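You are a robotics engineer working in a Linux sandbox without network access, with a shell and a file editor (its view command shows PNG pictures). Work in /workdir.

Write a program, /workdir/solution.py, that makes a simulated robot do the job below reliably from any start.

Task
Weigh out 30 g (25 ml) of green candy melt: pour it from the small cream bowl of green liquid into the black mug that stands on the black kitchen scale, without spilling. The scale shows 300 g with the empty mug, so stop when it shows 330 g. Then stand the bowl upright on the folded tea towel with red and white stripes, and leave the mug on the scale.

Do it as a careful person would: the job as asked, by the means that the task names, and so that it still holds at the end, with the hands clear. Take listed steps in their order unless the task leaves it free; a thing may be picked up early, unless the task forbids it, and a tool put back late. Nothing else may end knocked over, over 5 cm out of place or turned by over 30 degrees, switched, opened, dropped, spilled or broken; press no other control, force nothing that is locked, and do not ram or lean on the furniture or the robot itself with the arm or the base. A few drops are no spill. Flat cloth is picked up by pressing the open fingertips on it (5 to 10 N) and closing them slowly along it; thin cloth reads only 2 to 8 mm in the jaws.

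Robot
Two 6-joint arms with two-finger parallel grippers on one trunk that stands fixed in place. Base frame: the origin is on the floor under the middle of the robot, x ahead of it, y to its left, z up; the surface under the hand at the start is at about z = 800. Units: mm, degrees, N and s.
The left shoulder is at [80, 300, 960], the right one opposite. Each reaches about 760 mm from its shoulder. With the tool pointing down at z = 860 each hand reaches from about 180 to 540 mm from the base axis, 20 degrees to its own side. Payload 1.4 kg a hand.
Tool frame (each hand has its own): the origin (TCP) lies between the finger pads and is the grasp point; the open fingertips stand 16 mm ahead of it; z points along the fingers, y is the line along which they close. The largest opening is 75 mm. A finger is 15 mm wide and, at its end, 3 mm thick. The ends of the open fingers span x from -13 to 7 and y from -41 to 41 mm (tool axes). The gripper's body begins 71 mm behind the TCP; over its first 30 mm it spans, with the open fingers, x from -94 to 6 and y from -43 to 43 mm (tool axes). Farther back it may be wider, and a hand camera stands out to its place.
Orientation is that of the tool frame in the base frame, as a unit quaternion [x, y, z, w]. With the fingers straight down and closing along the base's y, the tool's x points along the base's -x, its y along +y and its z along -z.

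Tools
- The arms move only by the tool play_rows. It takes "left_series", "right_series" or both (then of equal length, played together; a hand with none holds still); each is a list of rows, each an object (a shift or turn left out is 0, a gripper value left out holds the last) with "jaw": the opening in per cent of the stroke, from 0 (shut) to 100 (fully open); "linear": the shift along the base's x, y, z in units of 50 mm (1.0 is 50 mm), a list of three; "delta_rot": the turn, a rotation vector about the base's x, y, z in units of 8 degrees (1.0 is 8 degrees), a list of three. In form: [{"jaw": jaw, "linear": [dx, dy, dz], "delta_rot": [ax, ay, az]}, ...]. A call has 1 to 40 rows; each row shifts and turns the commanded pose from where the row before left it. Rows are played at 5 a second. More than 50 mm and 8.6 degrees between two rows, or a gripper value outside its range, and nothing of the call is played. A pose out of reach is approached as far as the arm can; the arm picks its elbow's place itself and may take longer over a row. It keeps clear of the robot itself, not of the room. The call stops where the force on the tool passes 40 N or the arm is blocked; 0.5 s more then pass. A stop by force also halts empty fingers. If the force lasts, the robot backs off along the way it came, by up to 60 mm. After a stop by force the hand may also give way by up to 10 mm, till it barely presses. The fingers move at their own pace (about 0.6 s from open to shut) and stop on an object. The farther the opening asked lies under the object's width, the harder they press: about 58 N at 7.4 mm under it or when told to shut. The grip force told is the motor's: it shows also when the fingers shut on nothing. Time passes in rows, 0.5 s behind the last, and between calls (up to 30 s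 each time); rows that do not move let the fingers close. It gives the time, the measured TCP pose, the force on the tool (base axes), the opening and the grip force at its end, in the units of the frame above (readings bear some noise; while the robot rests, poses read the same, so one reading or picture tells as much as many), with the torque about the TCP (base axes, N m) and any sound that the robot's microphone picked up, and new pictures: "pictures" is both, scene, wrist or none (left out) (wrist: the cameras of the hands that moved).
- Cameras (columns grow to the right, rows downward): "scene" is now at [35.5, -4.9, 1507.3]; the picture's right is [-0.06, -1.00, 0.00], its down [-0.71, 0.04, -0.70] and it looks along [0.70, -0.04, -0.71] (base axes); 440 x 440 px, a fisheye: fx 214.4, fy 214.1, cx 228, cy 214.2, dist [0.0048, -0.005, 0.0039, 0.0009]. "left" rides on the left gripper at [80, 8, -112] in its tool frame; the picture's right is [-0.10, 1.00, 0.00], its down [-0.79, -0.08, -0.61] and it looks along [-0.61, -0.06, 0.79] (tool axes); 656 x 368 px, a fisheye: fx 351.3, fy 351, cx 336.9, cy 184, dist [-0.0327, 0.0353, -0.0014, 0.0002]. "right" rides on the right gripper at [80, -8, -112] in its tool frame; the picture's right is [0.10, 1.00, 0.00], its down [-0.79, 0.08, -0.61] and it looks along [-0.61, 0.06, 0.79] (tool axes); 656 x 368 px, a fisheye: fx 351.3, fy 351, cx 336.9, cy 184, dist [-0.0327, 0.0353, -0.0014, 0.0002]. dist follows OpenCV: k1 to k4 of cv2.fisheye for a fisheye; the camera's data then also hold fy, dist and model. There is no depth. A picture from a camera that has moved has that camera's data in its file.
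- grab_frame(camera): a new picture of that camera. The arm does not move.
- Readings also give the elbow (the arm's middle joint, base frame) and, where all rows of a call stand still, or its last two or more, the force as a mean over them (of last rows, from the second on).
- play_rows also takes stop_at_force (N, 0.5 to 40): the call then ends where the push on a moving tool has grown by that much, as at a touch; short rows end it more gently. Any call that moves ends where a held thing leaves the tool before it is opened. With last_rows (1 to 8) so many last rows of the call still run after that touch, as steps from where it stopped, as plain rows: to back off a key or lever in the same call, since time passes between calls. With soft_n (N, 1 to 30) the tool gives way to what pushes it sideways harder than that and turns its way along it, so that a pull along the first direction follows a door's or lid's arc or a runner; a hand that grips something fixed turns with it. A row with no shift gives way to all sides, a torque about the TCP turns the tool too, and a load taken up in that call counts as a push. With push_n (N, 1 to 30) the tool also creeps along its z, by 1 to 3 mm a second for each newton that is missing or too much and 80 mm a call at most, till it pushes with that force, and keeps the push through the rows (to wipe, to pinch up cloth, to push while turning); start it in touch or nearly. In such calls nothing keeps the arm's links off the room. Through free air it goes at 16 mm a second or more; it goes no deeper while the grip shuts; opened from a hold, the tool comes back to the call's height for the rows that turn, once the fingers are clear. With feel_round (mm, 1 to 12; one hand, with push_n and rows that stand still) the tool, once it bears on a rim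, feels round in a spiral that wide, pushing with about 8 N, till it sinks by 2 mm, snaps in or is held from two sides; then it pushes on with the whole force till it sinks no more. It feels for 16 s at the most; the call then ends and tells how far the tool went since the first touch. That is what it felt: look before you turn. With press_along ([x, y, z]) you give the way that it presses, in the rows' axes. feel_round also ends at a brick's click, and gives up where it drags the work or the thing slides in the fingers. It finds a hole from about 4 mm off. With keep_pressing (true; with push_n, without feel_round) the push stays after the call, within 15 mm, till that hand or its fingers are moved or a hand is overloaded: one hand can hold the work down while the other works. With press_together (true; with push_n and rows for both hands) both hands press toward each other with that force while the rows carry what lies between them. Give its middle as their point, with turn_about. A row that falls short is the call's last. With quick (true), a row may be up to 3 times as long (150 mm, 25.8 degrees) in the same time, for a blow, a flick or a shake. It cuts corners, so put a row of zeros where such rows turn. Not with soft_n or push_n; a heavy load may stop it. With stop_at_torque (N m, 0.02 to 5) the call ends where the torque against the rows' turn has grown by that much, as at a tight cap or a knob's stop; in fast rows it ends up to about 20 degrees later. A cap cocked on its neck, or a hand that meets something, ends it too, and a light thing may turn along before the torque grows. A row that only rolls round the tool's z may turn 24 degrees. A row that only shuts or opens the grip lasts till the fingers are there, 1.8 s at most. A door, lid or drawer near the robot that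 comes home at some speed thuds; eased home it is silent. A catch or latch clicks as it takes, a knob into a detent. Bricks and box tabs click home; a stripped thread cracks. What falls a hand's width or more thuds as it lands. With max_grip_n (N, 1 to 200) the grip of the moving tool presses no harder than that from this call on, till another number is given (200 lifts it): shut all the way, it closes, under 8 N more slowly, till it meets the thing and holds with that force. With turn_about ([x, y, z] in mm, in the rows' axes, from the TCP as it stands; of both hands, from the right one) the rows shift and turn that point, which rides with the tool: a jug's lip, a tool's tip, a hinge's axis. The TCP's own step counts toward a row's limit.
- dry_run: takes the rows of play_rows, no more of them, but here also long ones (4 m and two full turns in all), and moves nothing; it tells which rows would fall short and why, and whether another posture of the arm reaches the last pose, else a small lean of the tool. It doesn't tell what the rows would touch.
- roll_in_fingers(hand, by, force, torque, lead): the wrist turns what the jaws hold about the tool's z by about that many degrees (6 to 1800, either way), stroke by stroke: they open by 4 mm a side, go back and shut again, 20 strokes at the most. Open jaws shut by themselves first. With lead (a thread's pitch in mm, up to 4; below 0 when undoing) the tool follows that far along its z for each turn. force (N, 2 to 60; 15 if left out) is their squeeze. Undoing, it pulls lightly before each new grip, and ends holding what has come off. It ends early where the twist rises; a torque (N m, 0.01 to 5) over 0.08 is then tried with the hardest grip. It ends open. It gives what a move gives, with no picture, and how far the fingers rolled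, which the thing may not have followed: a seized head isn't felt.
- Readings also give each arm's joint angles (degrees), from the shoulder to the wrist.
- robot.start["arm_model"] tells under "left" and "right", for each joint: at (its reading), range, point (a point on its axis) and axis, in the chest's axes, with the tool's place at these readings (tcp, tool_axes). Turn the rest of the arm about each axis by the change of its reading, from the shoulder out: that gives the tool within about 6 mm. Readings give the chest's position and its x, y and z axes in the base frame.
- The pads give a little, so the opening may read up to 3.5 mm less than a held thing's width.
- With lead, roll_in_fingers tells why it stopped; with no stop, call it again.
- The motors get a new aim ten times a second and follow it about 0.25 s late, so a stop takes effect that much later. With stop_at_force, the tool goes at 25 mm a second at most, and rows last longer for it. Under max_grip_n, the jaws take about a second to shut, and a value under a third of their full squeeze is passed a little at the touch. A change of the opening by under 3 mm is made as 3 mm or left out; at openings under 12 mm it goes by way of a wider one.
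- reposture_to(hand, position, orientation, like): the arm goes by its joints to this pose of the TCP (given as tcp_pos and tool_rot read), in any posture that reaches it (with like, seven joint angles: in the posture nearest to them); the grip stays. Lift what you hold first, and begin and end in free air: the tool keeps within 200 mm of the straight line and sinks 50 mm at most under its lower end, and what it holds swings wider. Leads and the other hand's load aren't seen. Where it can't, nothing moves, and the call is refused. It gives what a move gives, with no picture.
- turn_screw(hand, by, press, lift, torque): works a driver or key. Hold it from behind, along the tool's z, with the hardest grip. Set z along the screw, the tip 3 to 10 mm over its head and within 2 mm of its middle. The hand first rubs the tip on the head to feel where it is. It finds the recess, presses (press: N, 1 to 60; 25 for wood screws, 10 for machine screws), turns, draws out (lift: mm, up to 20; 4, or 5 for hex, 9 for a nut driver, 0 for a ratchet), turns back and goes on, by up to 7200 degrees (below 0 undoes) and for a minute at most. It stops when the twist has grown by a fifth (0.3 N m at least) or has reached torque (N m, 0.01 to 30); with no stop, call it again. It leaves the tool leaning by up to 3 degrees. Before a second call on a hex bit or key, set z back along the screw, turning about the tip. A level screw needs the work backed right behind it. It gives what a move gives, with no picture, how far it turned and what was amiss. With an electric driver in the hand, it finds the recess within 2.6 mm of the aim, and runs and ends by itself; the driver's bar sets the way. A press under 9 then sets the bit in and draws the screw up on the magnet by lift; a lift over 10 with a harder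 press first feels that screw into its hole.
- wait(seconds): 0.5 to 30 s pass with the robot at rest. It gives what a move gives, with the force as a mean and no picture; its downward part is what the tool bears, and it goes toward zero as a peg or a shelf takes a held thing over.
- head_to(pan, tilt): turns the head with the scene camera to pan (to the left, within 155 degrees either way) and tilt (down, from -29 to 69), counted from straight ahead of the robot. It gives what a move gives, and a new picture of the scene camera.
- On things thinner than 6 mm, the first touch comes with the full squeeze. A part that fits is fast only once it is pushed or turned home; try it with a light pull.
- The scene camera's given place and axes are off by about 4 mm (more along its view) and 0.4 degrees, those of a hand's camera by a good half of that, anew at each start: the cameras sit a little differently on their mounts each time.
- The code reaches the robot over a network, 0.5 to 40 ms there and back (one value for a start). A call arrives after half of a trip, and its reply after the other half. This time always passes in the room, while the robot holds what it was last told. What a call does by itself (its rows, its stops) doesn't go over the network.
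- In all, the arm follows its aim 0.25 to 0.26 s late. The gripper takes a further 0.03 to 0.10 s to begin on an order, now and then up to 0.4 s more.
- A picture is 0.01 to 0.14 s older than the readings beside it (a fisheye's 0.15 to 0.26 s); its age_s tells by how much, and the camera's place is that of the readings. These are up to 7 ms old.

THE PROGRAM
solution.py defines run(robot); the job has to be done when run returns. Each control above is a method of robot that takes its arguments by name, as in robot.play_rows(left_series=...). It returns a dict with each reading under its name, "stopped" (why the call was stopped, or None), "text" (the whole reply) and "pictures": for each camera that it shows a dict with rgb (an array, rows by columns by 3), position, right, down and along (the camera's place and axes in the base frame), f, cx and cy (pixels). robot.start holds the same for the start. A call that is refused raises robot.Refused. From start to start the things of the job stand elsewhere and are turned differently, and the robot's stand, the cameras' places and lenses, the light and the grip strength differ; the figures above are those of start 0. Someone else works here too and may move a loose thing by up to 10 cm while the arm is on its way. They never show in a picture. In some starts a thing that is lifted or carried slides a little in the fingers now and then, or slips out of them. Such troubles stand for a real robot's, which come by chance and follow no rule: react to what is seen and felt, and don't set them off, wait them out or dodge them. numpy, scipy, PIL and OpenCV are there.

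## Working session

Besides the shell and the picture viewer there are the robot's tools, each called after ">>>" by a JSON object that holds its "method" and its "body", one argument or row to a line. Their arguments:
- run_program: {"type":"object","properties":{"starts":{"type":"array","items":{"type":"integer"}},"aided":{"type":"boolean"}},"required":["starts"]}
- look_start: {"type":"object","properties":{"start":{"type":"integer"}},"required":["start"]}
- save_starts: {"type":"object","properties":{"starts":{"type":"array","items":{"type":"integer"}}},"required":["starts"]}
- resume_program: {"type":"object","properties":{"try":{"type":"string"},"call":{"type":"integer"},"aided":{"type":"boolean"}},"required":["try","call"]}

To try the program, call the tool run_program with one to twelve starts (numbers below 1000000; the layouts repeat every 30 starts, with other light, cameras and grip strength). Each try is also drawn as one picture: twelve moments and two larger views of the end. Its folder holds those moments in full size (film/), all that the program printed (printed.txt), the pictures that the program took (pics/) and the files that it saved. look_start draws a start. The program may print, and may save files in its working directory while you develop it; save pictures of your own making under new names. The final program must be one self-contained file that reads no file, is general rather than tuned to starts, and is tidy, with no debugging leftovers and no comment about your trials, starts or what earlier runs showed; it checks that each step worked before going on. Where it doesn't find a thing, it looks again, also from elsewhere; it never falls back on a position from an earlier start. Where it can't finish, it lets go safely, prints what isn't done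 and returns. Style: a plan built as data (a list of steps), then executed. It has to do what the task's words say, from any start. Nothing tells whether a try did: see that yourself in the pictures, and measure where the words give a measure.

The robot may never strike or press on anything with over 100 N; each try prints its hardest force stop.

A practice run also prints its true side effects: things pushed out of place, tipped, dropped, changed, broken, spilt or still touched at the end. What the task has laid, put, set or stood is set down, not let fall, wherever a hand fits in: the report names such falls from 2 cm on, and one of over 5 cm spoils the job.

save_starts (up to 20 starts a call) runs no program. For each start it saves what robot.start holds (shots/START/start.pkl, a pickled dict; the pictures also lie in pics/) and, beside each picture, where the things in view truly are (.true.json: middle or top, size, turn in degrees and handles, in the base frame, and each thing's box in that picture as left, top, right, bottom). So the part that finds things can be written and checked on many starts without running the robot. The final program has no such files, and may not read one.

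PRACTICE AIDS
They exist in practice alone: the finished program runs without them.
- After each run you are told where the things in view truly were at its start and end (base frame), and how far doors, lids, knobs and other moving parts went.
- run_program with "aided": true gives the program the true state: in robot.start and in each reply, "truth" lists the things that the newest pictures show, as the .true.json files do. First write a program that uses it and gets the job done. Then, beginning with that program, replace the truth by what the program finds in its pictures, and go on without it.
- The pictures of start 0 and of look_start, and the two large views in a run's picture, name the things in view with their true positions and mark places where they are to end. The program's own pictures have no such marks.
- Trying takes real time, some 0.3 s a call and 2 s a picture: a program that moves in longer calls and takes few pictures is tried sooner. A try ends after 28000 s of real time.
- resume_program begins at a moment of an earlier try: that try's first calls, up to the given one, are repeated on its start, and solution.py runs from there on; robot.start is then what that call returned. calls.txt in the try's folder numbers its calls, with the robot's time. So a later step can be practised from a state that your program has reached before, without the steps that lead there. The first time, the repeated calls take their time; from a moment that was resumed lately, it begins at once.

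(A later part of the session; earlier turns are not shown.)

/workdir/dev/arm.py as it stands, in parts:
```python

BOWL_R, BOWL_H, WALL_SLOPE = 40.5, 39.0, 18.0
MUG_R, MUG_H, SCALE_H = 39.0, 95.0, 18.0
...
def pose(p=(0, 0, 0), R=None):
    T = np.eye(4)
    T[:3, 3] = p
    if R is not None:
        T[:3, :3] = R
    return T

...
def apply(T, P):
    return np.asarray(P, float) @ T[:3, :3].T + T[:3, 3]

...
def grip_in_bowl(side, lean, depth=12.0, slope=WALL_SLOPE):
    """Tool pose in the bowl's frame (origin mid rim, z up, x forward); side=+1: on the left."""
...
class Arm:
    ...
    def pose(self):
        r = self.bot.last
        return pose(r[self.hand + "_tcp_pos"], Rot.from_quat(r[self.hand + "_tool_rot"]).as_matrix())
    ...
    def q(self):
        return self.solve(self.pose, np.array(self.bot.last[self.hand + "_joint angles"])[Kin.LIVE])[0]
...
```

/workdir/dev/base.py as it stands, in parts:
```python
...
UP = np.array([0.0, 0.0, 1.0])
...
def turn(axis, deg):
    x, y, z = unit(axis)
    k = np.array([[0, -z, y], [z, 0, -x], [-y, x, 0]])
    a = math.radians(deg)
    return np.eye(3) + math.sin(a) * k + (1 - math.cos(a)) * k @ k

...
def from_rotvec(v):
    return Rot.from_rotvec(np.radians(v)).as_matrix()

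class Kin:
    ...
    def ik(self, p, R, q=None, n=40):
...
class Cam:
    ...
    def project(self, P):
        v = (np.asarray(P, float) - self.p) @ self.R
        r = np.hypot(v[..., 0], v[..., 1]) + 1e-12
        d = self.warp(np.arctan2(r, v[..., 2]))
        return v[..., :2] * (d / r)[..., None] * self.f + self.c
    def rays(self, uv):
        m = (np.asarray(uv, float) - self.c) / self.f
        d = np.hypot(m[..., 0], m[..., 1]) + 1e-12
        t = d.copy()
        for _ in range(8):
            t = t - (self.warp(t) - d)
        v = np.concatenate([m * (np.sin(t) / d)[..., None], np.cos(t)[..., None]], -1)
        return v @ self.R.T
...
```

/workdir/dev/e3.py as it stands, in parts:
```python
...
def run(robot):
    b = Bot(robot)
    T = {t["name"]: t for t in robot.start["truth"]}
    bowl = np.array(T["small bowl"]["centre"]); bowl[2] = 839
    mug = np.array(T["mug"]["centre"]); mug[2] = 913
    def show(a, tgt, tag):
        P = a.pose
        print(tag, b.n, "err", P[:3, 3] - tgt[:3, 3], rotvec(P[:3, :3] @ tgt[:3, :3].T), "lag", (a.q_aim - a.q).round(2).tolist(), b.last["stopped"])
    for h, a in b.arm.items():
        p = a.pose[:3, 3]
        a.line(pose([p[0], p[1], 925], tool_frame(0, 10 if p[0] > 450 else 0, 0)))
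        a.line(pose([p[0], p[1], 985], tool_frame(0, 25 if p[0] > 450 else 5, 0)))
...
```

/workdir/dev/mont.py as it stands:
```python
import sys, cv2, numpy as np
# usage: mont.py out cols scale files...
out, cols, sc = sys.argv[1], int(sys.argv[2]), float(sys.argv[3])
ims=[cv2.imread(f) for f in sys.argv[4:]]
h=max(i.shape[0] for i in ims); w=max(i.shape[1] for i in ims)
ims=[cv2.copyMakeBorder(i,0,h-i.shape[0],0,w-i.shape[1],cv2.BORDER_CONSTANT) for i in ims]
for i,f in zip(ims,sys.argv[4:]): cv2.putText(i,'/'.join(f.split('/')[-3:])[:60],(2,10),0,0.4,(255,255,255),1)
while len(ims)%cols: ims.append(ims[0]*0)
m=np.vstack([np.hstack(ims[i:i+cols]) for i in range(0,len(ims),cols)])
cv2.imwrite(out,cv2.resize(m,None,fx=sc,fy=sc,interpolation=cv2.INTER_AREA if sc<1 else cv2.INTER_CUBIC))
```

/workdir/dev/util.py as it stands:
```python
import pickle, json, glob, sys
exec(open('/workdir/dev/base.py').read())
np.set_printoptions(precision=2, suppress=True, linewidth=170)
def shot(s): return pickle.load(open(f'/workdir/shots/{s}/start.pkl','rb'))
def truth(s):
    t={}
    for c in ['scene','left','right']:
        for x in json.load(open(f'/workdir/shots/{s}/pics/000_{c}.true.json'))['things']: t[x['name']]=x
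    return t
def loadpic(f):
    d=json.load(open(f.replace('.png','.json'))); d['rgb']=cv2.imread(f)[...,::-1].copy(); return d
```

```bash
cd /workdir; A=runs/005_start0/pics; B=runs/005_start20/pics; C=runs/005_start2/pics; ls $A | grep png | tr '\n' ' '; python3 dev/mont.py v/m.png 3 0.8 $A/009_left.png $A/011_left.png $A/014_left.png $B/009_right.png $B/011_right.png $B/014_right.png $A/016_left.png $A/018_left.png $A/019_left.png $C/016_right.png $C/018_right.png $C/019_right.png; cat > /tmp/a.py <<'E'
exec(open('/workdir/dev/util.py').read())
for f in sorted(glob.glob('runs/005_start20/rep*.pkl')):
    r=pickle.load(open(f,'rb')); print(f[-7:],r['right_tcp_pos'],r['pictures'].get('right',{}).get('position'),[t['centre'] for t in r['truth'] if t['name']=='mug'])
E
python3 /tmp/a.py
```

```text
000_left.png 000_right.png 000_scene.png 008_scene.png 011_left.png 012_left.png 013_left.png 017_left.png 017_scene.png 019_left.png 021_left.png 022_left.png 023_left.png 023_scene.png 007.pkl [330.8, -399.5, 998.7] None [[503.0, -168.0, 865.0]]
009.pkl [647.6, -64.6, 939.9] [ 547.6 -160.8  943.7] [[503.0, -168.0, 865.0]]
010.pkl [674.9, -58.7, 905.2] [ 574.1 -153.9  910.7] [[506.0, -174.0, 865.0]]
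011.pkl [695.0, -48.1, 885.7] [ 595.  -143.8  890. ] [[506.0, -174.0, 865.0]]
014.pkl [705.0, -45.2, 876.2] [ 604.6 -141.1  879.3] [[506.0, -174.0, 865.0]]
016.pkl [409.0, -28.6, 984.6] [ 295.  -107.1  989.5] [[509.0, -172.0, 865.0]]
017.pkl [435.4, -71.9, 983.3] [ 321.3 -150.7  988.9] [[509.0, -172.0, 865.0]]
018.pkl [457.4, -104.1, 986.7] [ 343.7 -183.4  991.5] [[509.0, -172.0, 865.0]]
019.pkl [464.3, -112.0, 1000.4] [ 350.8 -191.6 1002.3] [[509.0, -172.0, 865.0]][ WARN:0@0.006] global loadsave.cpp:275 findDecoder imread_('runs/005_start0/pics/009_left.png'): can't open/read file: check file path/integrity
[ WARN:0@0.012] global loadsave.cpp:275 findDecoder imread_('runs/005_start0/pics/014_left.png'): can't open/read file: check file path/integrity
[ WARN:0@0.012] global loadsave.cpp:275 findDecoder imread_('runs/005_start20/pics/009_right.png'): can't open/read file: check file path/integrity
[ WARN:0@0.018] global loadsave.cpp:275 findDecoder imread_('runs/005_start20/pics/014_right.png'): can't open/read file: check file path/integrity
[ WARN:0@0.018] global loadsave.cpp:275 findDecoder imread_('runs/005_start0/pics/016_left.png'): can't open/read file: check file path/integrity
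[ WARN:0@0.018] global loadsave.cpp:275 findDecoder imread_('runs/005_start0/pics/018_left.png'): can't open/read file: check file path/integrity
[ WARN:0@0.024] global loadsave.cpp:275 findDecoder imread_('runs/005_start2/pics/016_right.png'): can't open/read file: check file path/integrity
[ WARN:0@0.024] global loadsave.cpp:275 findDecoder imread_('runs/005_start2/pics/018_right.png'): can't open/read file: check file path/integrity
Traceback (most recent call last):
  File "/workdir/dev/mont.py", line 5, in <module>
    h=max(i.shape[0] for i in ims); w=max(i.shape[1] for i in ims)
  File "/workdir/dev/mont.py", line 5, in <genexpr>
    h=max(i.shape[0] for i in ims); w=max(i.shape[1] for i in ims)
          ^^^^^^^
AttributeError: 'NoneType' object has no attribute 'shape'
```

View /workdir/v/m.png

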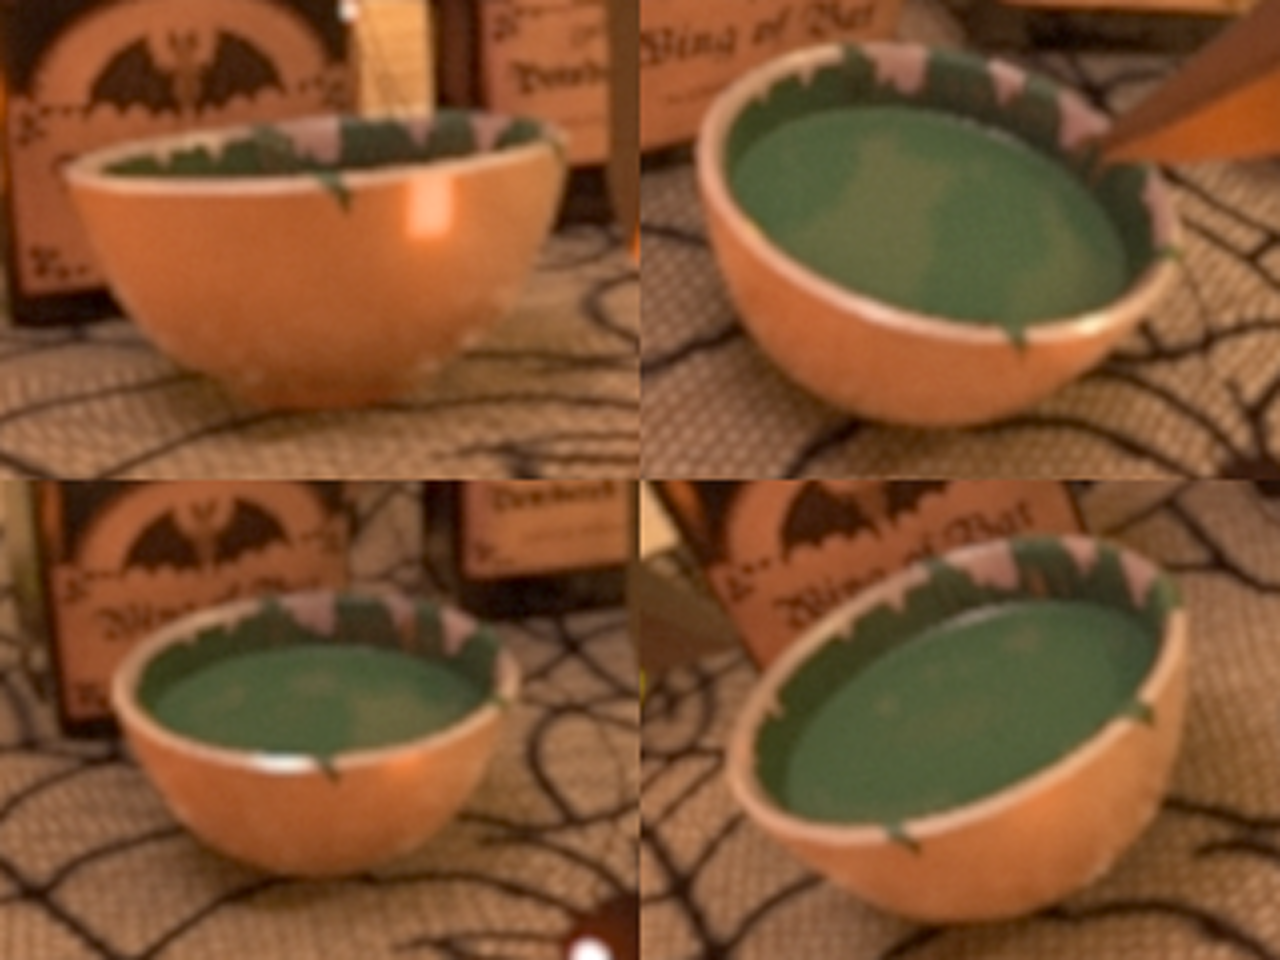

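```bash
cd /workdir; cat >> dev/util.py <<'E'
def rep(run,n): return pickle.load(open(f'/workdir/runs/{run}/rep{n:03d}.pkl','rb'))
def wrist(r):
    return [p for k,p in r['pictures'].items() if k!='scene'][0]
def sheet(ims,cols,sc=1.0,out='/workdir/v/m.png',gamma=1.0):
    h=max(i.shape[0] for i in ims); w=max(i.shape[1] for i in ims)
    ims=[cv2.copyMakeBorder(np.ascontiguousarray(i),0,h-i.shape[0],0,w-i.shape[1],cv2.BORDER_CONSTANT) for i in ims]
    while len(ims)%cols: ims.append(ims[0]*0)
    m=np.vstack([np.hstack(ims[i:i+cols]) for i in range(0,len(ims),cols)])
    m=(255*(m/255.)**gamma).astype(np.uint8)
    cv2.imwrite(out,cv2.resize(m,None,fx=sc,fy=sc,interpolation=cv2.INTER_AREA if sc<1 else cv2.INTER_CUBIC)[...,::-1])
E
rm v/m.png; cat > /tmp/a.py <<'E'
exec(open('/workdir/dev/util.py').read())
L=[('005_start0',n) for n in (9,11,14)]+[('005_start2',n) for n in (9,11,14)]+[('005_start0',n) for n in (16,18,19)]+[('005_start2',n) for n in (16,18,19)]
sheet([wrist(rep(*x))['rgb'] for x in L],3,0.8,gamma=0.8)
E
python3 /tmp/a.py
```

```text
(no output)
```

View /workdir/v/m.png

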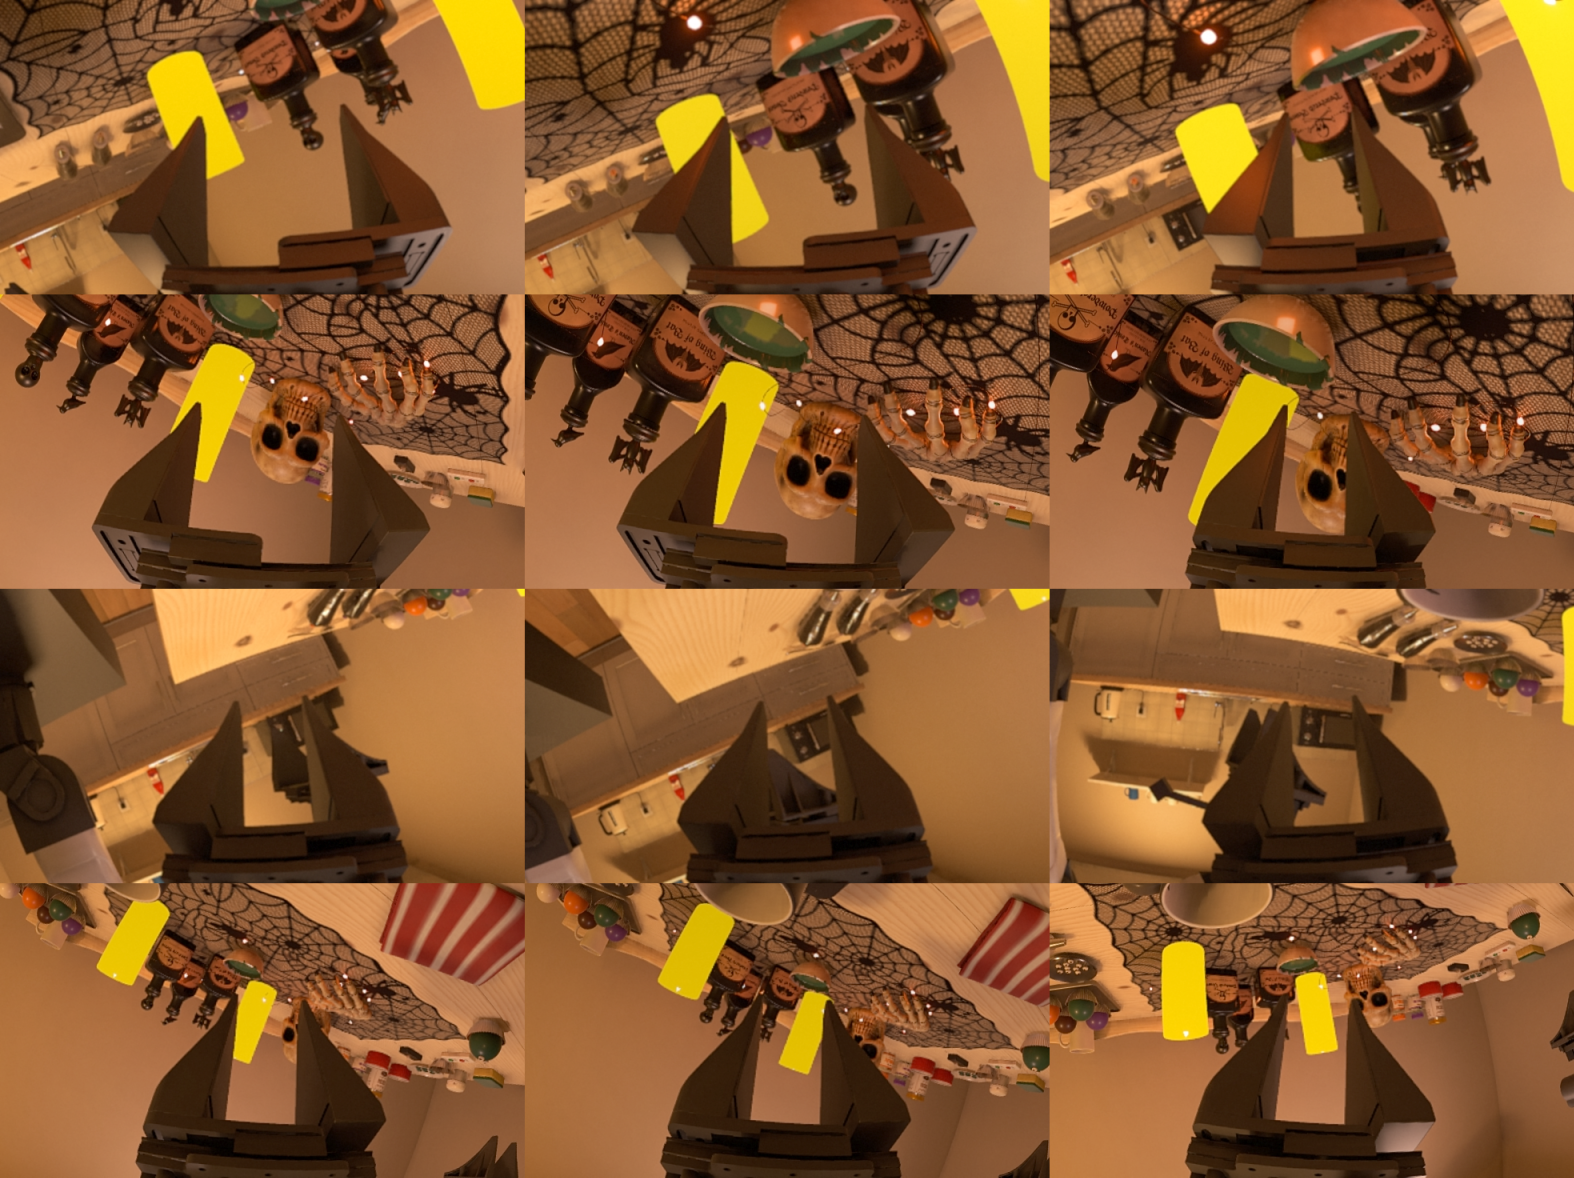

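```bash
cd /workdir; cat > dev/see.py <<'E'

def sample(img, uv):
    uv = np.asarray(uv, np.float32)
    flat = uv.reshape(-1, uv.shape[-2], 2)
    out = cv2.remap(img, flat[..., 0], flat[..., 1], cv2.INTER_LINEAR, borderMode=cv2.BORDER_REPLICATE)
    return out.reshape(uv.shape[:-1] + img.shape[2:])

def circle(r, z=0.0, n=72):
    a = (np.arange(n) + 0.5) * 2 * np.pi / n
    return np.stack([r * np.cos(a), r * np.sin(a), np.full(n, z)], 1)

def log_colour(rgb, blur=0.7):
    return np.log(cv2.GaussianBlur(rgb.astype(np.float32), (0, 0), blur) + 12)

def greenness(rgb):
    """Above 0 on green things, below 0 on the rest; the room's colour cast is taken out."""
    c = log_colour(rgb)
    lit = rgb.max(2) > 40
    g = c[..., 1] - c[..., 0]
    g = g - np.median(g[lit]) - 0.3
    yellow = (rgb[..., 0] > 150) & (rgb[..., 1] > 130)
    return np.where(yellow, np.minimum(g, -0.1), g).astype(np.float32)

PROFILE = np.array([[40.5, -1.5], [39.3, -6], [37.6, -11], [35.4, -16], [32.5, -21], [28.9, -26], [24, -31], [20, -34]])

def rim_contour(eye, radius, tube, sign, n=72):
    """Points and normals of a round rim's outer (sign 1) or inner (-1) outline, seen from eye."""
    mid = circle(radius, -tube, n)
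    out = circle(1.0, 0.0, n)
    nrm = np.cross(np.cross(UP, out), mid - eye)
    nrm *= sign * -np.sign(eye[2]) / np.linalg.norm(nrm, axis=1)[:, None]
    return mid + tube * nrm, nrm, (out @ eye) / np.hypot(*eye[:2])

def body_contour(eye, profile):
    pts, nrm = [], []
    z = np.linspace(profile[0, 1] - 1, profile[-1, 1] + 0.5, 60)
    r = np.interp(-z, -profile[:, 1], profile[:, 0])
    slope = np.interp(-z, -profile[:, 1], np.gradient(profile[:, 0], profile[:, 1]))
    c = (r + slope * (eye[2] - z)) / np.hypot(*eye[:2])
    ok = np.abs(c) < 1
    for s in (-1, 1):
        a = math.atan2(eye[1], eye[0]) + s * np.arccos(c[ok])
        pts.append(np.stack([r[ok] * np.cos(a), r[ok] * np.sin(a), z[ok]], 1)[::2])
        nrm.append(np.stack([np.cos(a), np.sin(a), -slope[ok]], 1)[::2])
    nrm = np.vstack(nrm)
    return np.vstack(pts), nrm / np.linalg.norm(nrm, axis=1)[:, None]

def find_edges(cam, T, pts, nrm, reach, strength):
    uv = cam.project(apply(T, pts))
    n = cam.project(apply(T, pts + 0.1 * nrm)) - uv
    n /= np.linalg.norm(n, axis=1)[:, None] + 1e-12
    s = np.arange(-reach - 1, reach + 1.01, 0.5)
    line = uv[:, None] + s[None, :, None] * n[:, None]
    e = strength(line)
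    s = s[2:-2]
    k = np.clip((e * np.exp(-0.5 * (s / reach) ** 2)).argmax(1), 1, len(s) - 2)
    i = np.arange(len(k))
    lo, mid, hi = e[i, k - 1], e[i, k], e[i, k + 1]
    off = s[k] + 0.25 * np.clip((hi - lo) / np.maximum(2 * mid - lo - hi, 1e-6), -2, 2)
    h, w = cam.rgb.shape[:2]
    inside = ((uv > 2) & (uv < [w - 3, h - 3])).all(1)
    return uv + off[:, None] * n, n, np.where(inside, np.clip(mid, 0, 1), 0), inside

def step(img, line):
    v = sample(img, line)
    return v[:, 4:] - v[:, :-4]

def moved(T, x):
    return pose(T[:3, 3] + x[:3], from_rotvec(x[3] * T[:3, 0] + x[4] * T[:3, 1]) @ T[:3, :3])

def fit_outline(cam, T, outline, reaches, tilt_sd):
    up = T[:3, 2].copy()
    for reach in reaches:
        eye = apply(np.linalg.inv(T), cam.p)
        parts = [(p,) + find_edges(cam, T, p, n, reach, f) for p, n, f in outline(eye) if len(p)]
        pts, uv, n, w, inside = (np.concatenate(x) for x in zip(*parts))
        def residual(x):
            M = moved(T, x)
            d = ((cam.project(apply(M, pts)) - uv) * n).sum(1)
            return np.r_[d * w, (M[:3, 2] - up) * 57.3 / tilt_sd, x[:3] / 30]
        fit = least_squares(residual, np.zeros(5), loss="cauchy", f_scale=max(0.5, reach / 5), max_nfev=15)
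        T = moved(T, fit.x)
    d = ((cam.project(apply(T, pts)) - uv) * n).sum(1)
    good = (np.abs(d) < 1.2) & (w > 0.25)
    fit_outline.dbg = (pts, uv, n, w, d, good, [len(p[0]) for p in parts])
    return T, good.mean()

def fit_bowl(cam, T, reaches=(10, 6, 4, 3, 2.5), tilt_sd=4.0):
    col, green = log_colour(cam.rgb), greenness(cam.rgb)
    def outline(eye):
        p, n, near = rim_contour(eye, BOWL_R - 1.3, 1.3, -1)
        yield p[near > 0.1], n[near > 0.1], lambda l: step(green, l) * 1.2 - step(col[..., 0], l) * 0.6
        p, n, near = rim_contour(eye, BOWL_R - 1.3, 1.3, 1)
        yield p[near < 0.2], n[near < 0.2], lambda l: -step(col[..., 1], l) * 1.5
        p, n = body_contour(eye, PROFILE)
        yield p, n, lambda l: np.linalg.norm(step(col, l), axis=2)
    return fit_outline(cam, T, outline, reaches, tilt_sd)

def place_on_green(cam, T):
    """Shifts the bowl so that its opening covers the green patch nearest to it in the picture."""
    mask = cv2.morphologyEx((greenness(cam.rgb) > 0).astype(np.uint8), cv2.MORPH_OPEN, np.ones((3, 3)))
    count, labels, stats, mids = cv2.connectedComponentsWithStats(mask)
    ring = circle(BOWL_R - 3, -1.5)
    a = np.arange(24) * np.pi / 12
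    dirs = np.stack([np.cos(a), np.sin(a)])
    best = None
    for i in np.flatnonzero(stats[:, 4] > 150)[1:]:
        uv = np.argwhere(labels == i)[:, ::-1]
        reach = (uv @ dirs).max(0)
        start = cam.p + cam.rays(mids[i]) * np.linalg.norm(T[:3, 3] - cam.p)
        def residual(x):
            return (cam.project(apply(pose(x, T[:3, :3]), ring)) @ dirs).max(0) - reach
        fit = least_squares(residual, start, loss="soft_l1", f_scale=2.0)
        off = np.linalg.norm(fit.x - T[:3, 3])
        if best is None or off < best[0]:
            best = off, pose(fit.x, T[:3, :3])
    return best and best[1]
E
cat >> dev/util.py <<'E'
exec(open('/workdir/dev/arm.py').read())
exec(open('/workdir/dev/see.py').read())
def draw_fit(cam,T,half=(110,80),z=3):
    pts,uv,n,w,d,good,_=fit_outline.dbg
    c=cam.project(T[:3,3]-15*T[:3,2])
    M=np.array([[z,0,z*(half[0]-c[0])],[0,z,z*(half[1]-c[1])]])
    im=cv2.warpAffine(cam.rgb,M,(2*half[0]*z,2*half[1]*z),flags=cv2.INTER_CUBIC)
    for p,g in zip(cam.project(apply(T,pts)),good):
        x=M@[p[0],p[1],1]; cv2.circle(im,(int(round(x[0])),int(round(x[1]))),1,(0,255,255) if g else (255,0,255),-1)
    return im
E
cat > /tmp/a.py <<'E'
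exec(open('/workdir/dev/util.py').read())
ims=[]
for run,ns in (('003_start0',(1,2,3,4,5)),('005_start0',(11,14)),('005_start2',(11,14)),('005_start12',(11,14)),('005_start20',(14,))):
    for n in ns:
        r=rep(run,n); cam=Cam(r['pictures'].get('left') or r['pictures']['right'])
        c=np.array(truth(int(run.split('start')[1]))['small bowl']['centre']); c[2]=839
        t=time.time(); T0=place_on_green(cam,pose(c)); T,s=fit_bowl(cam,T0); 
        print(run,n,'coarse',T0[:3,3]-c,'fit',T[:3,3]-c,'tilt',T[:2,2]*57.3,round(s,2),round(time.time()-t,2))
        ims.append(draw_fit(cam,T,z=2))
sheet(ims,4,gamma=0.8)
E
python3 /tmp/a.py
```

```text
003_start0 1 coarse [ 19.76 -12.4    1.64] fit [ 1.2  -1.75 11.57] tilt [-0.04  0.39] 0.53 0.06
003_start0 2 coarse [ 66.07 -29.91 -12.94] fit [ 60.74 -20.61 -13.97] tilt [ 2.89 -6.1 ] 0.55 0.05Traceback (most recent call last):
  File "/tmp/a.py", line 7, in <module>
    t=time.time(); T0=place_on_green(cam,pose(c)); T,s=fit_bowl(cam,T0);
                                                       ~~~~~~~~^^^^^^^^
  File "<string>", line 97, in fit_bowl
  File "<string>", line 72, in fit_outline
TypeError: 'NoneType' object is not subscriptable
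```

View /workdir/v/m.png

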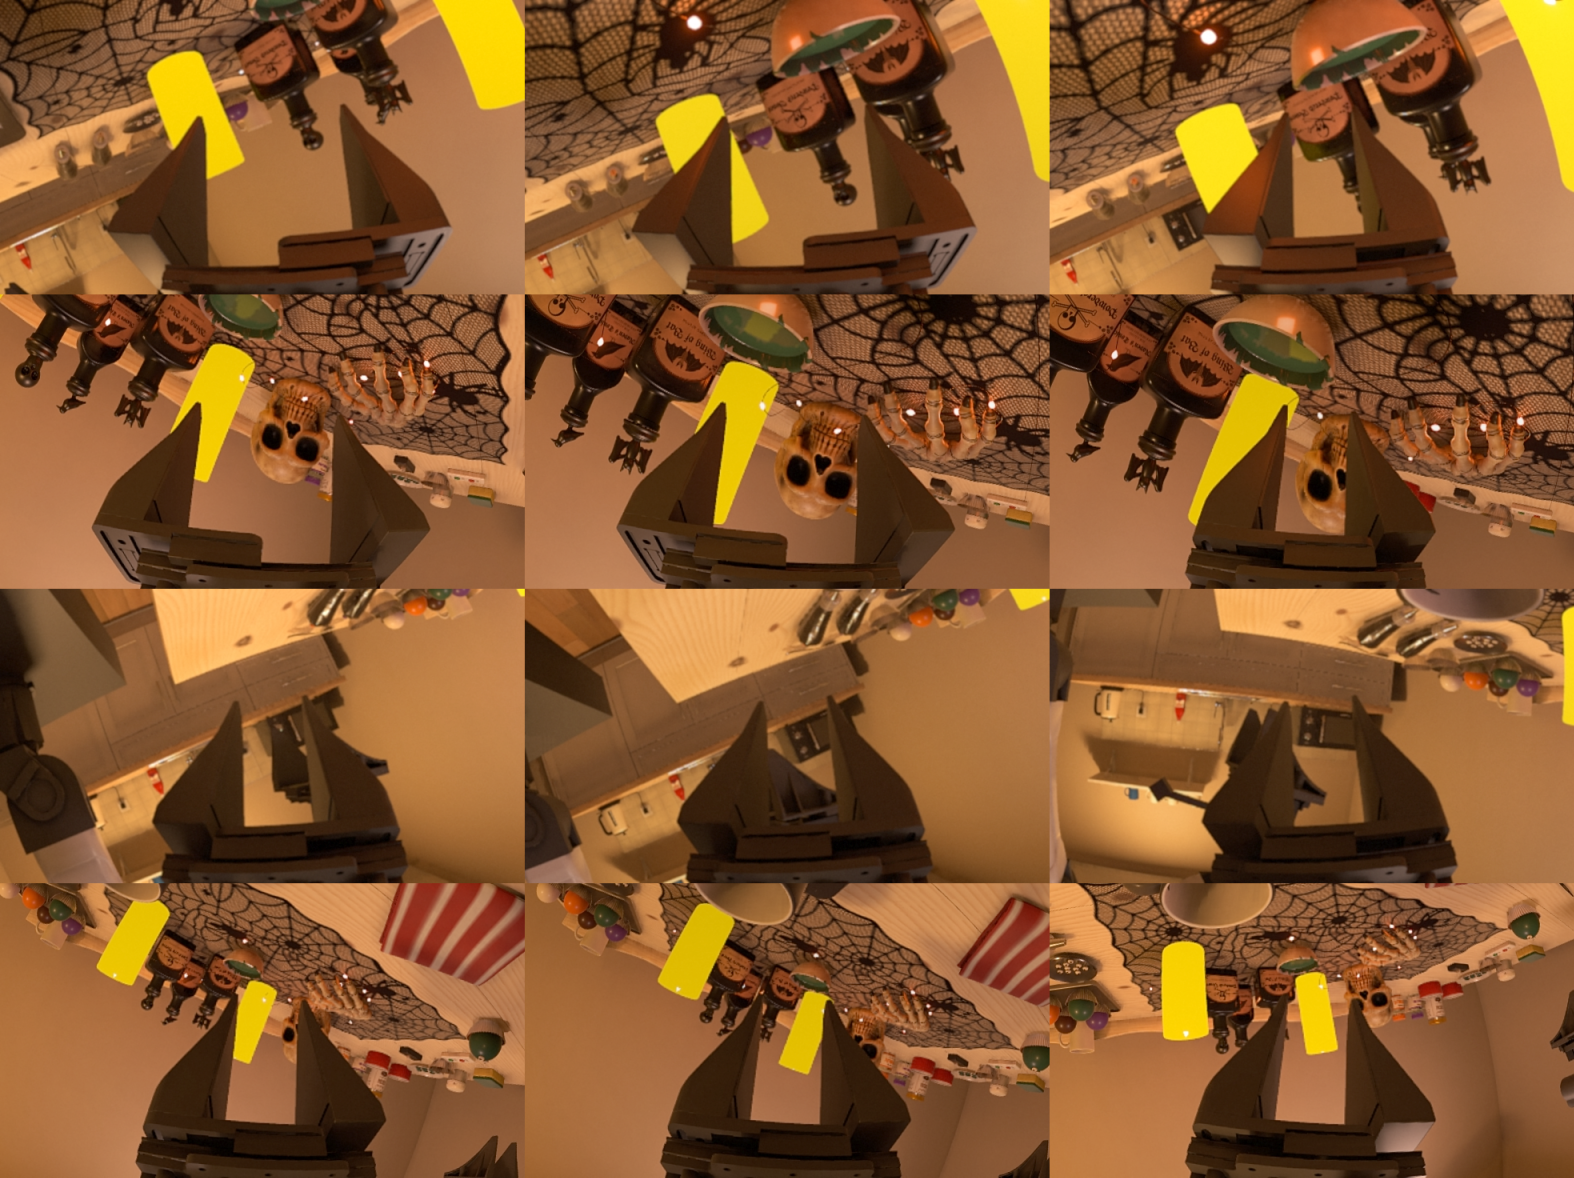

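```bash
cd /workdir; python3 - <<'E'
s=open('dev/see.py').read()
s=s[:s.index('def find_edges')]
s+='''def in_picture(cam, T, pts, nrm):
    uv = cam.project(apply(T, pts))
    n = cam.project(apply(T, pts + 0.1 * nrm)) - uv
    h, w = cam.rgb.shape[:2]
    return uv, n / (np.linalg.norm(n, axis=1)[:, None] + 1e-12), ((uv > 2) & (uv < [w - 3, h - 3])).all(1)

def edge_strength(img, uv, n, measure, half):
    h, w = img.shape[:2]
    e = measure(sample(img, uv - half * n), sample(img, uv + half * n))
    return e * ((uv > 1) & (uv < [w - 2, h - 2])).all(-1)

def moved(T, x):
    return pose(T[:3, 3] + x[:3], from_rotvec(x[3] * T[:3, 0] + x[4] * T[:3, 1]) @ T[:3, :3])

def search_outline(cam, img, T, outline, span, depth, keep=4):
    """The likeliest places of an outline within span mm across the view and depth mm along it."""
    img = cv2.GaussianBlur(img, (0, 0), 1.2)
    away = np.linalg.norm(T[:3, 3] - cam.p)
    mid = cam.project(T[:3, 3])
    s = np.arange(-1, 1.001, 1 / math.ceil(span / away * cam.f[0] / 2.5)) * span / away * cam.f[0]
    grid = np.stack(np.meshgrid(s, s), -1).reshape(-1, 2)
    found = []
    for far in away * np.exp(np.linspace(-1, 1, 2 * math.ceil(depth / away / 0.035) + 1) * depth / away):
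        M = pose(cam.p + cam.rays(mid) * far, T[:3, :3])
        score = 0
        for pts, nrm, measure in outline(apply(np.linalg.inv(M), cam.p)):
            if len(pts):
                uv, n, _ = in_picture(cam, M, pts[::2], nrm[::2])
                score = score + np.clip(edge_strength(img, uv + grid[:, None], n, measure, 2.0), -0.2, 0.5).sum(1)
        i = score.argmax()
        found.append((score[i], pose(cam.p + cam.rays(mid + grid[i]) * far, T[:3, :3])))
    return [M for _, M in sorted(found, key=lambda f: -f[0])[:keep]]

def fit_outline(cam, img, T, outline, tilt_sd, reaches=(7, 5, 3, 2.5)):
    """Pose of a round thing whose outline lies best on the picture's edges, and the share that does."""
    up = T[:3, 2].copy()
    for reach in reaches:
        s = np.arange(-reach, reach + 0.01, 0.25)
        parts = []
        for pts, nrm, measure in outline(apply(np.linalg.inv(T), cam.p)):
            if len(pts):
                uv, n, inside = in_picture(cam, T, pts, nrm)
                e = edge_strength(img, uv[:, None] + s[:, None] * n[:, None], n[:, None], measure, 1.0)
                k = (e * np.exp(-0.5 * (s / reach) ** 2)).argmax(1)
                w = np.clip(e[np.arange(len(k)), k] / 0.4, 0, 1) * inside
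                parts.append((pts, uv + s[k, None] * n, n, w))
        pts, uv, n, w = (np.concatenate(x) for x in zip(*parts))
        def miss(M):
            return ((cam.project(apply(M, pts)) - uv) * n).sum(1)
        def residual(x):
            M = moved(T, x)
            return np.r_[miss(M) * w, (M[:3, 2] - up) * 57.3 / tilt_sd, x[:3] / 30]
        T = moved(T, least_squares(residual, np.zeros(5), loss="cauchy", f_scale=reach / 4, max_nfev=12).x)
    d = miss(T)
    fit_outline.dbg = (pts, uv, n, w, d, (abs(d) < 1) & (w > 0.3), [len(p[0]) for p in parts])
    return T, float(np.mean(np.minimum(2 * w, 1) * np.exp(-0.5 * d ** 2)))

def bowl_outline(eye):
    p, n, near = rim_contour(eye, BOWL_R - 1.3, 1.3, -1)
    yield p[near > 0.1], n[near > 0.1], lambda a, b: 0.8 * (b - a)[..., 3] + 0.4 * (a - b)[..., 0]
    p, n, near = rim_contour(eye, BOWL_R - 1.3, 1.3, 1)
    yield p[near < 0.2], n[near < 0.2], lambda a, b: (a - b)[..., 1]
    p, n = body_contour(eye, PROFILE)
    yield p, n, lambda a, b: np.linalg.norm((a - b)[..., :3], axis=-1) * 0.8

def locate(cam, T, outline, span, depth, tilt_sd=3.0):
    img = np.dstack([log_colour(cam.rgb), greenness(cam.rgb)])
    starts = search_outline(cam, img, T, outline, span, depth)
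    best = max((fit_outline(cam, img, M, outline, tilt_sd) + (fit_outline.dbg,) for M in starts), key=lambda f: f[1])
    fit_outline.dbg = best[2]
    return best[:2]
'''
open('dev/see.py','w').write(s)
E
echo "import os
if os.path.exists('/workdir/v/m.png'): os.remove('/workdir/v/m.png')" >> dev/util.py
cat > /tmp/a.py <<'E'
exec(open('/workdir/dev/util.py').read())
ims=[]
for run,ns in (('003_start0',(1,2,3,4,5)),('005_start0',(11,14)),('005_start2',(11,14)),('005_start12',(11,14)),('005_start20',(14,))):
    for n in ns:
        r=rep(run,n); cam=Cam(r['pictures'].get('left') or r['pictures']['right'])
        c=np.array(truth(int(run.split('start')[1]))['small bowl']['centre']); c[2]=839
        t=time.time(); T,s=locate(cam,pose(c),bowl_outline,25,20); 
        print(run,n,'fit',T[:3,3]-c,'tilt',T[:2,2]*57.3,round(s,2),round(time.time()-t,2))
        ims.append(draw_fit(cam,T,z=2))
sheet(ims,4,0.85,gamma=0.8)
E
python3 /tmp/a.py
```

```text
003_start0 1 fit [-0.07 -1.14 12.09] tilt [0.21 0.4 ] 0.65 0.1
003_start0 2 fit [-4.45  0.12  5.21] tilt [0.07 0.87] 0.64 0.1
003_start0 3 fit [-4.98  0.16 12.6 ] tilt [-0.84  1.53] 0.58 0.11
003_start0 4 fit [-1.41 -0.48 17.13] tilt [-0.18  0.58] 0.61 0.11
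003_start0 5 fit [ 3.28 -0.23 12.19] tilt [-0.5   1.25] 0.64 0.12
005_start0 11 fit [ 1.46 -4.4  10.78] tilt [-0.83  1.31] 0.56 0.15
005_start0 14 fit [ 0.43 -3.7  11.56] tilt [-0.89  1.5 ] 0.58 0.15
005_start2 11 fit [3.85 3.38 6.99] tilt [-0.4   2.48] 0.54 0.14
005_start2 14 fit [2.14 1.4  7.05] tilt [0.1  2.41] 0.55 0.15
005_start12 11 fit [2.32 1.34 6.23] tilt [-1.14  0.15] 0.49 0.13
005_start12 14 fit [0.63 2.08 5.87] tilt [-0.78  0.14] 0.51 0.15
005_start20 14 fit [ 8.6  -0.42  5.42] tilt [-0.79  1.03] 0.54 0.16
```

View /workdir/v/m.png

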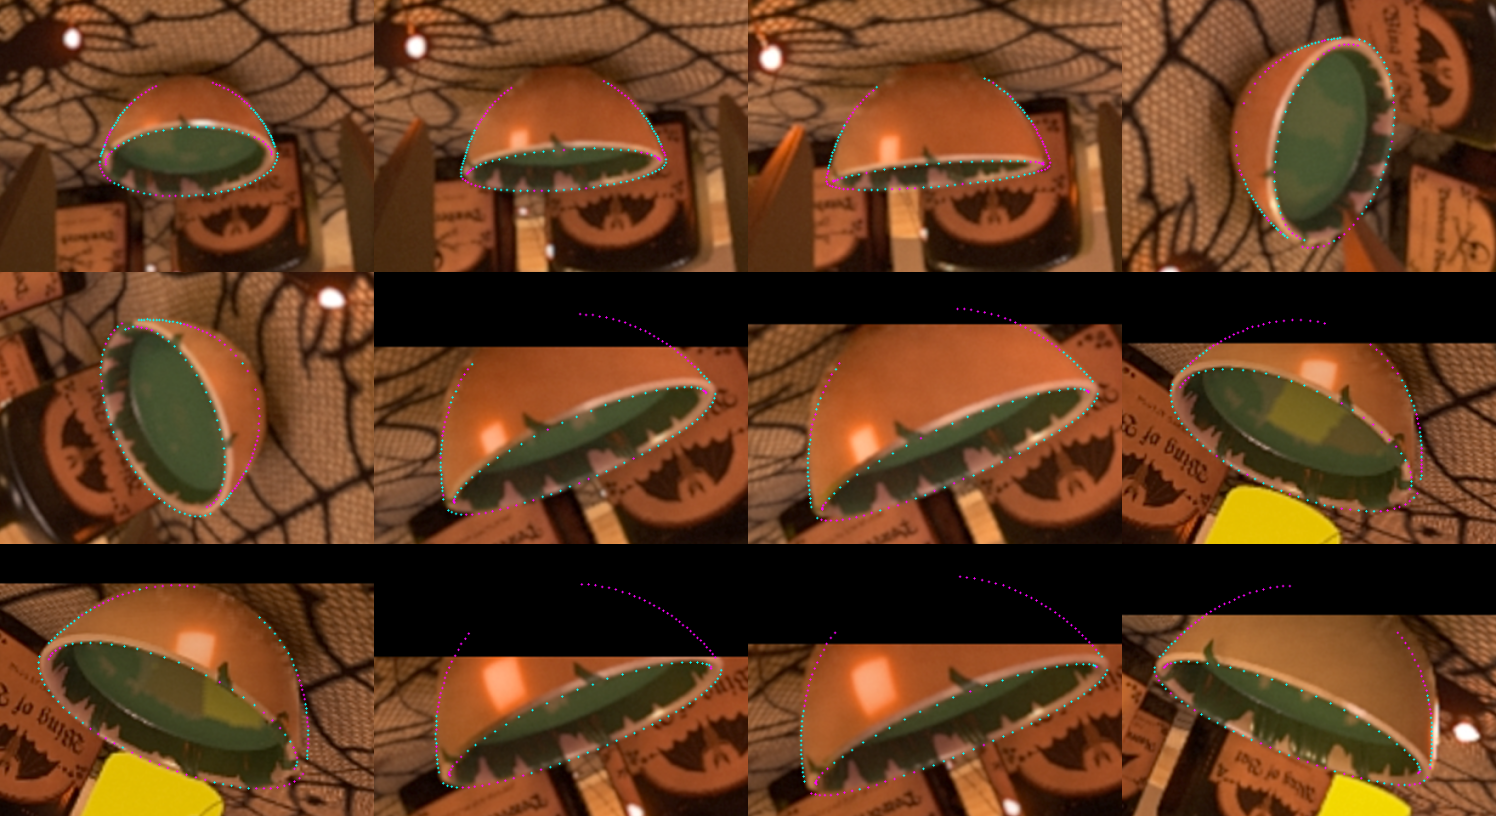

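```bash
cd /workdir; cat > /tmp/a.py <<'E'
exec(open('/workdir/dev/util.py').read())
items=[]
for run,ns in (('003_start0',(1,2,3,4,5)),('005_start0',(11,14)),('005_start2',(11,14)),('005_start12',(11,14)),('005_start20',(11,14,))):
    for n in ns:
        r=rep(run,n); cam=Cam(r['pictures'].get('left') or r['pictures']['right'])
        c=np.array(truth(int(run.split('start')[1]))['small bowl']['centre']); c[2]=839
        T,s=locate(cam,pose(c),bowl_outline,25,20); items.append((cam,T,np.dstack([log_colour(cam.rgb), greenness(cam.rgb)])))
# accumulate edge strength in (z, radial offset) space
zs=np.arange(-1,-37,-1.0); offs=np.arange(-4,4.01,0.1); acc=np.zeros((len(zs),len(offs))); cnt=np.zeros(len(zs))
for cam,T,img in items:
    eye=apply(np.linalg.inv(T),cam.p)
    p,n=body_contour(eye,np.vstack([[40.6,1],PROFILE,[16,-37]]))
    uv,nn,ins=in_picture(cam,T,p,n)
    P=p[:,None]+offs[:,None]*n[:,None]
    u=cam.project(apply(T,P)); e=edge_strength(img,u,nn[:,None],lambda a,b:np.linalg.norm((a-b)[...,:3],axis=-1),0.7)
    for i in np.flatnonzero(ins):
        k=np.argmin(abs(zs-p[i,2])); acc[k]+=e[i]/(e[i].max()+0.1); cnt[k]+=1
for k in range(0,len(zs),2):
    a=acc[k:k+2].sum(0); print(zs[k]-.5,int(cnt[k:k+2].sum()),round(offs[a.argmax()],1), round(a.max()/max(1,cnt[k:k+2].sum()),2))
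for name,sign,sel,m in (('near inner',-1,lambda x:x>0.5,lambda a,b:0.8*(b-a)[...,3]+0.4*(a-b)[...,0]),('side inner',-1,lambda x:(x>-0.1)&(x<0.4),lambda a,b:0.8*(b-a)[...,3]+0.4*(a-b)[...,0]),('far outer',1,lambda x:x<-0.3,lambda a,b:(a-b)[...,1]),('near outer',1,lambda x:x>0.5,lambda a,b:(a-b)[...,1])):
    a=0
    for cam,T,img in items:
        eye=apply(np.linalg.inv(T),cam.p); p,n,near=rim_contour(eye,BOWL_R-1.3,1.3,sign); p=p[sel(near)];n=n[sel(near)]
        uv,nn,ins=in_picture(cam,T,p,n); u=cam.project(apply(T,p[:,None]+offs[:,None]*n[:,None]))
        a=a+edge_strength(img,u,nn[:,None],m,0.7).mean(0)
    print(name,offs[a.argmax()].round(1),a.max()/len(items))
E
python3 /tmp/a.py
```

```text
-1.5 77 0.0 0.56
-3.5 25 -4.0 0.58
-5.5 49 -0.2 0.52
-7.5 24 -0.3 0.48
-9.5 47 0.0 0.48
-11.5 45 0.3 0.52
-13.5 21 0.3 0.59
-15.5 41 0.3 0.64
-17.5 20 0.5 0.54
-19.5 40 0.7 0.51
-21.5 38 1.0 0.53
-23.5 19 1.4 0.53
-25.5 38 1.8 0.51
-27.5 35 2.1 0.52
-29.5 17 2.1 0.59
-31.5 28 0.9 0.52
-33.5 10 0.5 0.45
-35.5 22 0.7 0.51
near inner 0.1 0.24304949
side inner 1.7 0.118485026
far outer 0.1 0.20682698
near outer -0.3 0.12839244
```

```bash
cd /workdir; sed -i 's/^PROFILE = .*/PROFILE = np.array([[40.5, -1.5], [39.3, -6], [37.85, -11], [35.8, -16], [33.4, -21.5], [30.2, -27], [27.3, -30.5], [22, -34]])/' dev/see.py; sed -i 's/40.5, 39.0, 18.0/40.5, 39.0, 16.5/' dev/arm.py; cat > /tmp/a.py <<'E'
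exec(open('/workdir/dev/util.py').read())
for s,h in ((12,'left'),(0,'left'),(4,'left'),(7,'left'),(20,'right'),(25,'right')):
    st=shot(s); c=np.array(truth(s)['small bowl']['centre']); c[2]=839+9; k=Kin(st,h); sh=k.point[0]
    hd=math.degrees(math.atan2(c[1]-sh[1],c[0]-sh[0])); side=1 if h=='left' else -1
    o=f'{s} '
    for dh in (10,20,25,30,35,40,50):
        for lean in range(30,75):
            G=pose(c,turn(UP,hd+side*dh))@grip_in_bowl(side,lean); q,e=k.ik(G[:3,3],G[:3,:3],[-hd*side,55,55,20,90,0])
            if e<0.5 and q[2]>24: break
        o+=f' dh{dh}: {lean} z{apply(G,[89,0,-124])[2]-9:.0f}'
    print(o)
r=rep('005_start0',19); cam=Cam(r['pictures']['left']); T=pose(r['right_tcp_pos'],Rot.from_quat(r['right_tool_rot']).as_matrix())
pts=np.array([[80,-8,-112],[89,-9,-124],[98,-10,-136],[0,0,0],[-44,0,-130]]); uv=cam.project(apply(T,pts)); print(uv, np.linalg.norm(apply(T,pts[0])-cam.p))
im=cv2.resize(cam.rgb[160:340,100:360],None,fx=3,fy=3,interpolation=cv2.INTER_CUBIC)
for u in uv: cv2.circle(im,(int((u[0]-100)*3),int((u[1]-160)*3)),3,(0,255,255),-1)
sheet([im],1,gamma=0.7)
E
python3 /tmp/a.py
```

```text
12  dh10: 64 z810 dh20: 60 z821 dh25: 60 z821 dh30: 59 z823 dh35: 60 z821 dh40: 62 z815 dh50: 74 z782
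0  dh10: 58 z826 dh20: 55 z835 dh25: 54 z837 dh30: 53 z840 dh35: 53 z840 dh40: 54 z837 dh50: 60 z821
4  dh10: 56 z832 dh20: 53 z840 dh25: 52 z843 dh30: 52 z843 dh35: 52 z843 dh40: 53 z840 dh50: 58 z826
7  dh10: 58 z826 dh20: 55 z835 dh25: 54 z837 dh30: 54 z837 dh35: 54 z837 dh40: 55 z835 dh50: 61 z818
20  dh10: 56 z832 dh20: 53 z840 dh25: 52 z843 dh30: 52 z843 dh35: 52 z843 dh40: 52 z843 dh50: 57 z829
25  dh10: 50 z848 dh20: 46 z859 dh25: 45 z862 dh30: 44 z865 dh35: 44 z865 dh40: 44 z865 dh50: 46 z859
[[144.6  229.77]
 [132.66 238.81]
 [121.01 247.74]
 [259.25 144.48]
 [256.5  277.51]] 340.83693093327383
```

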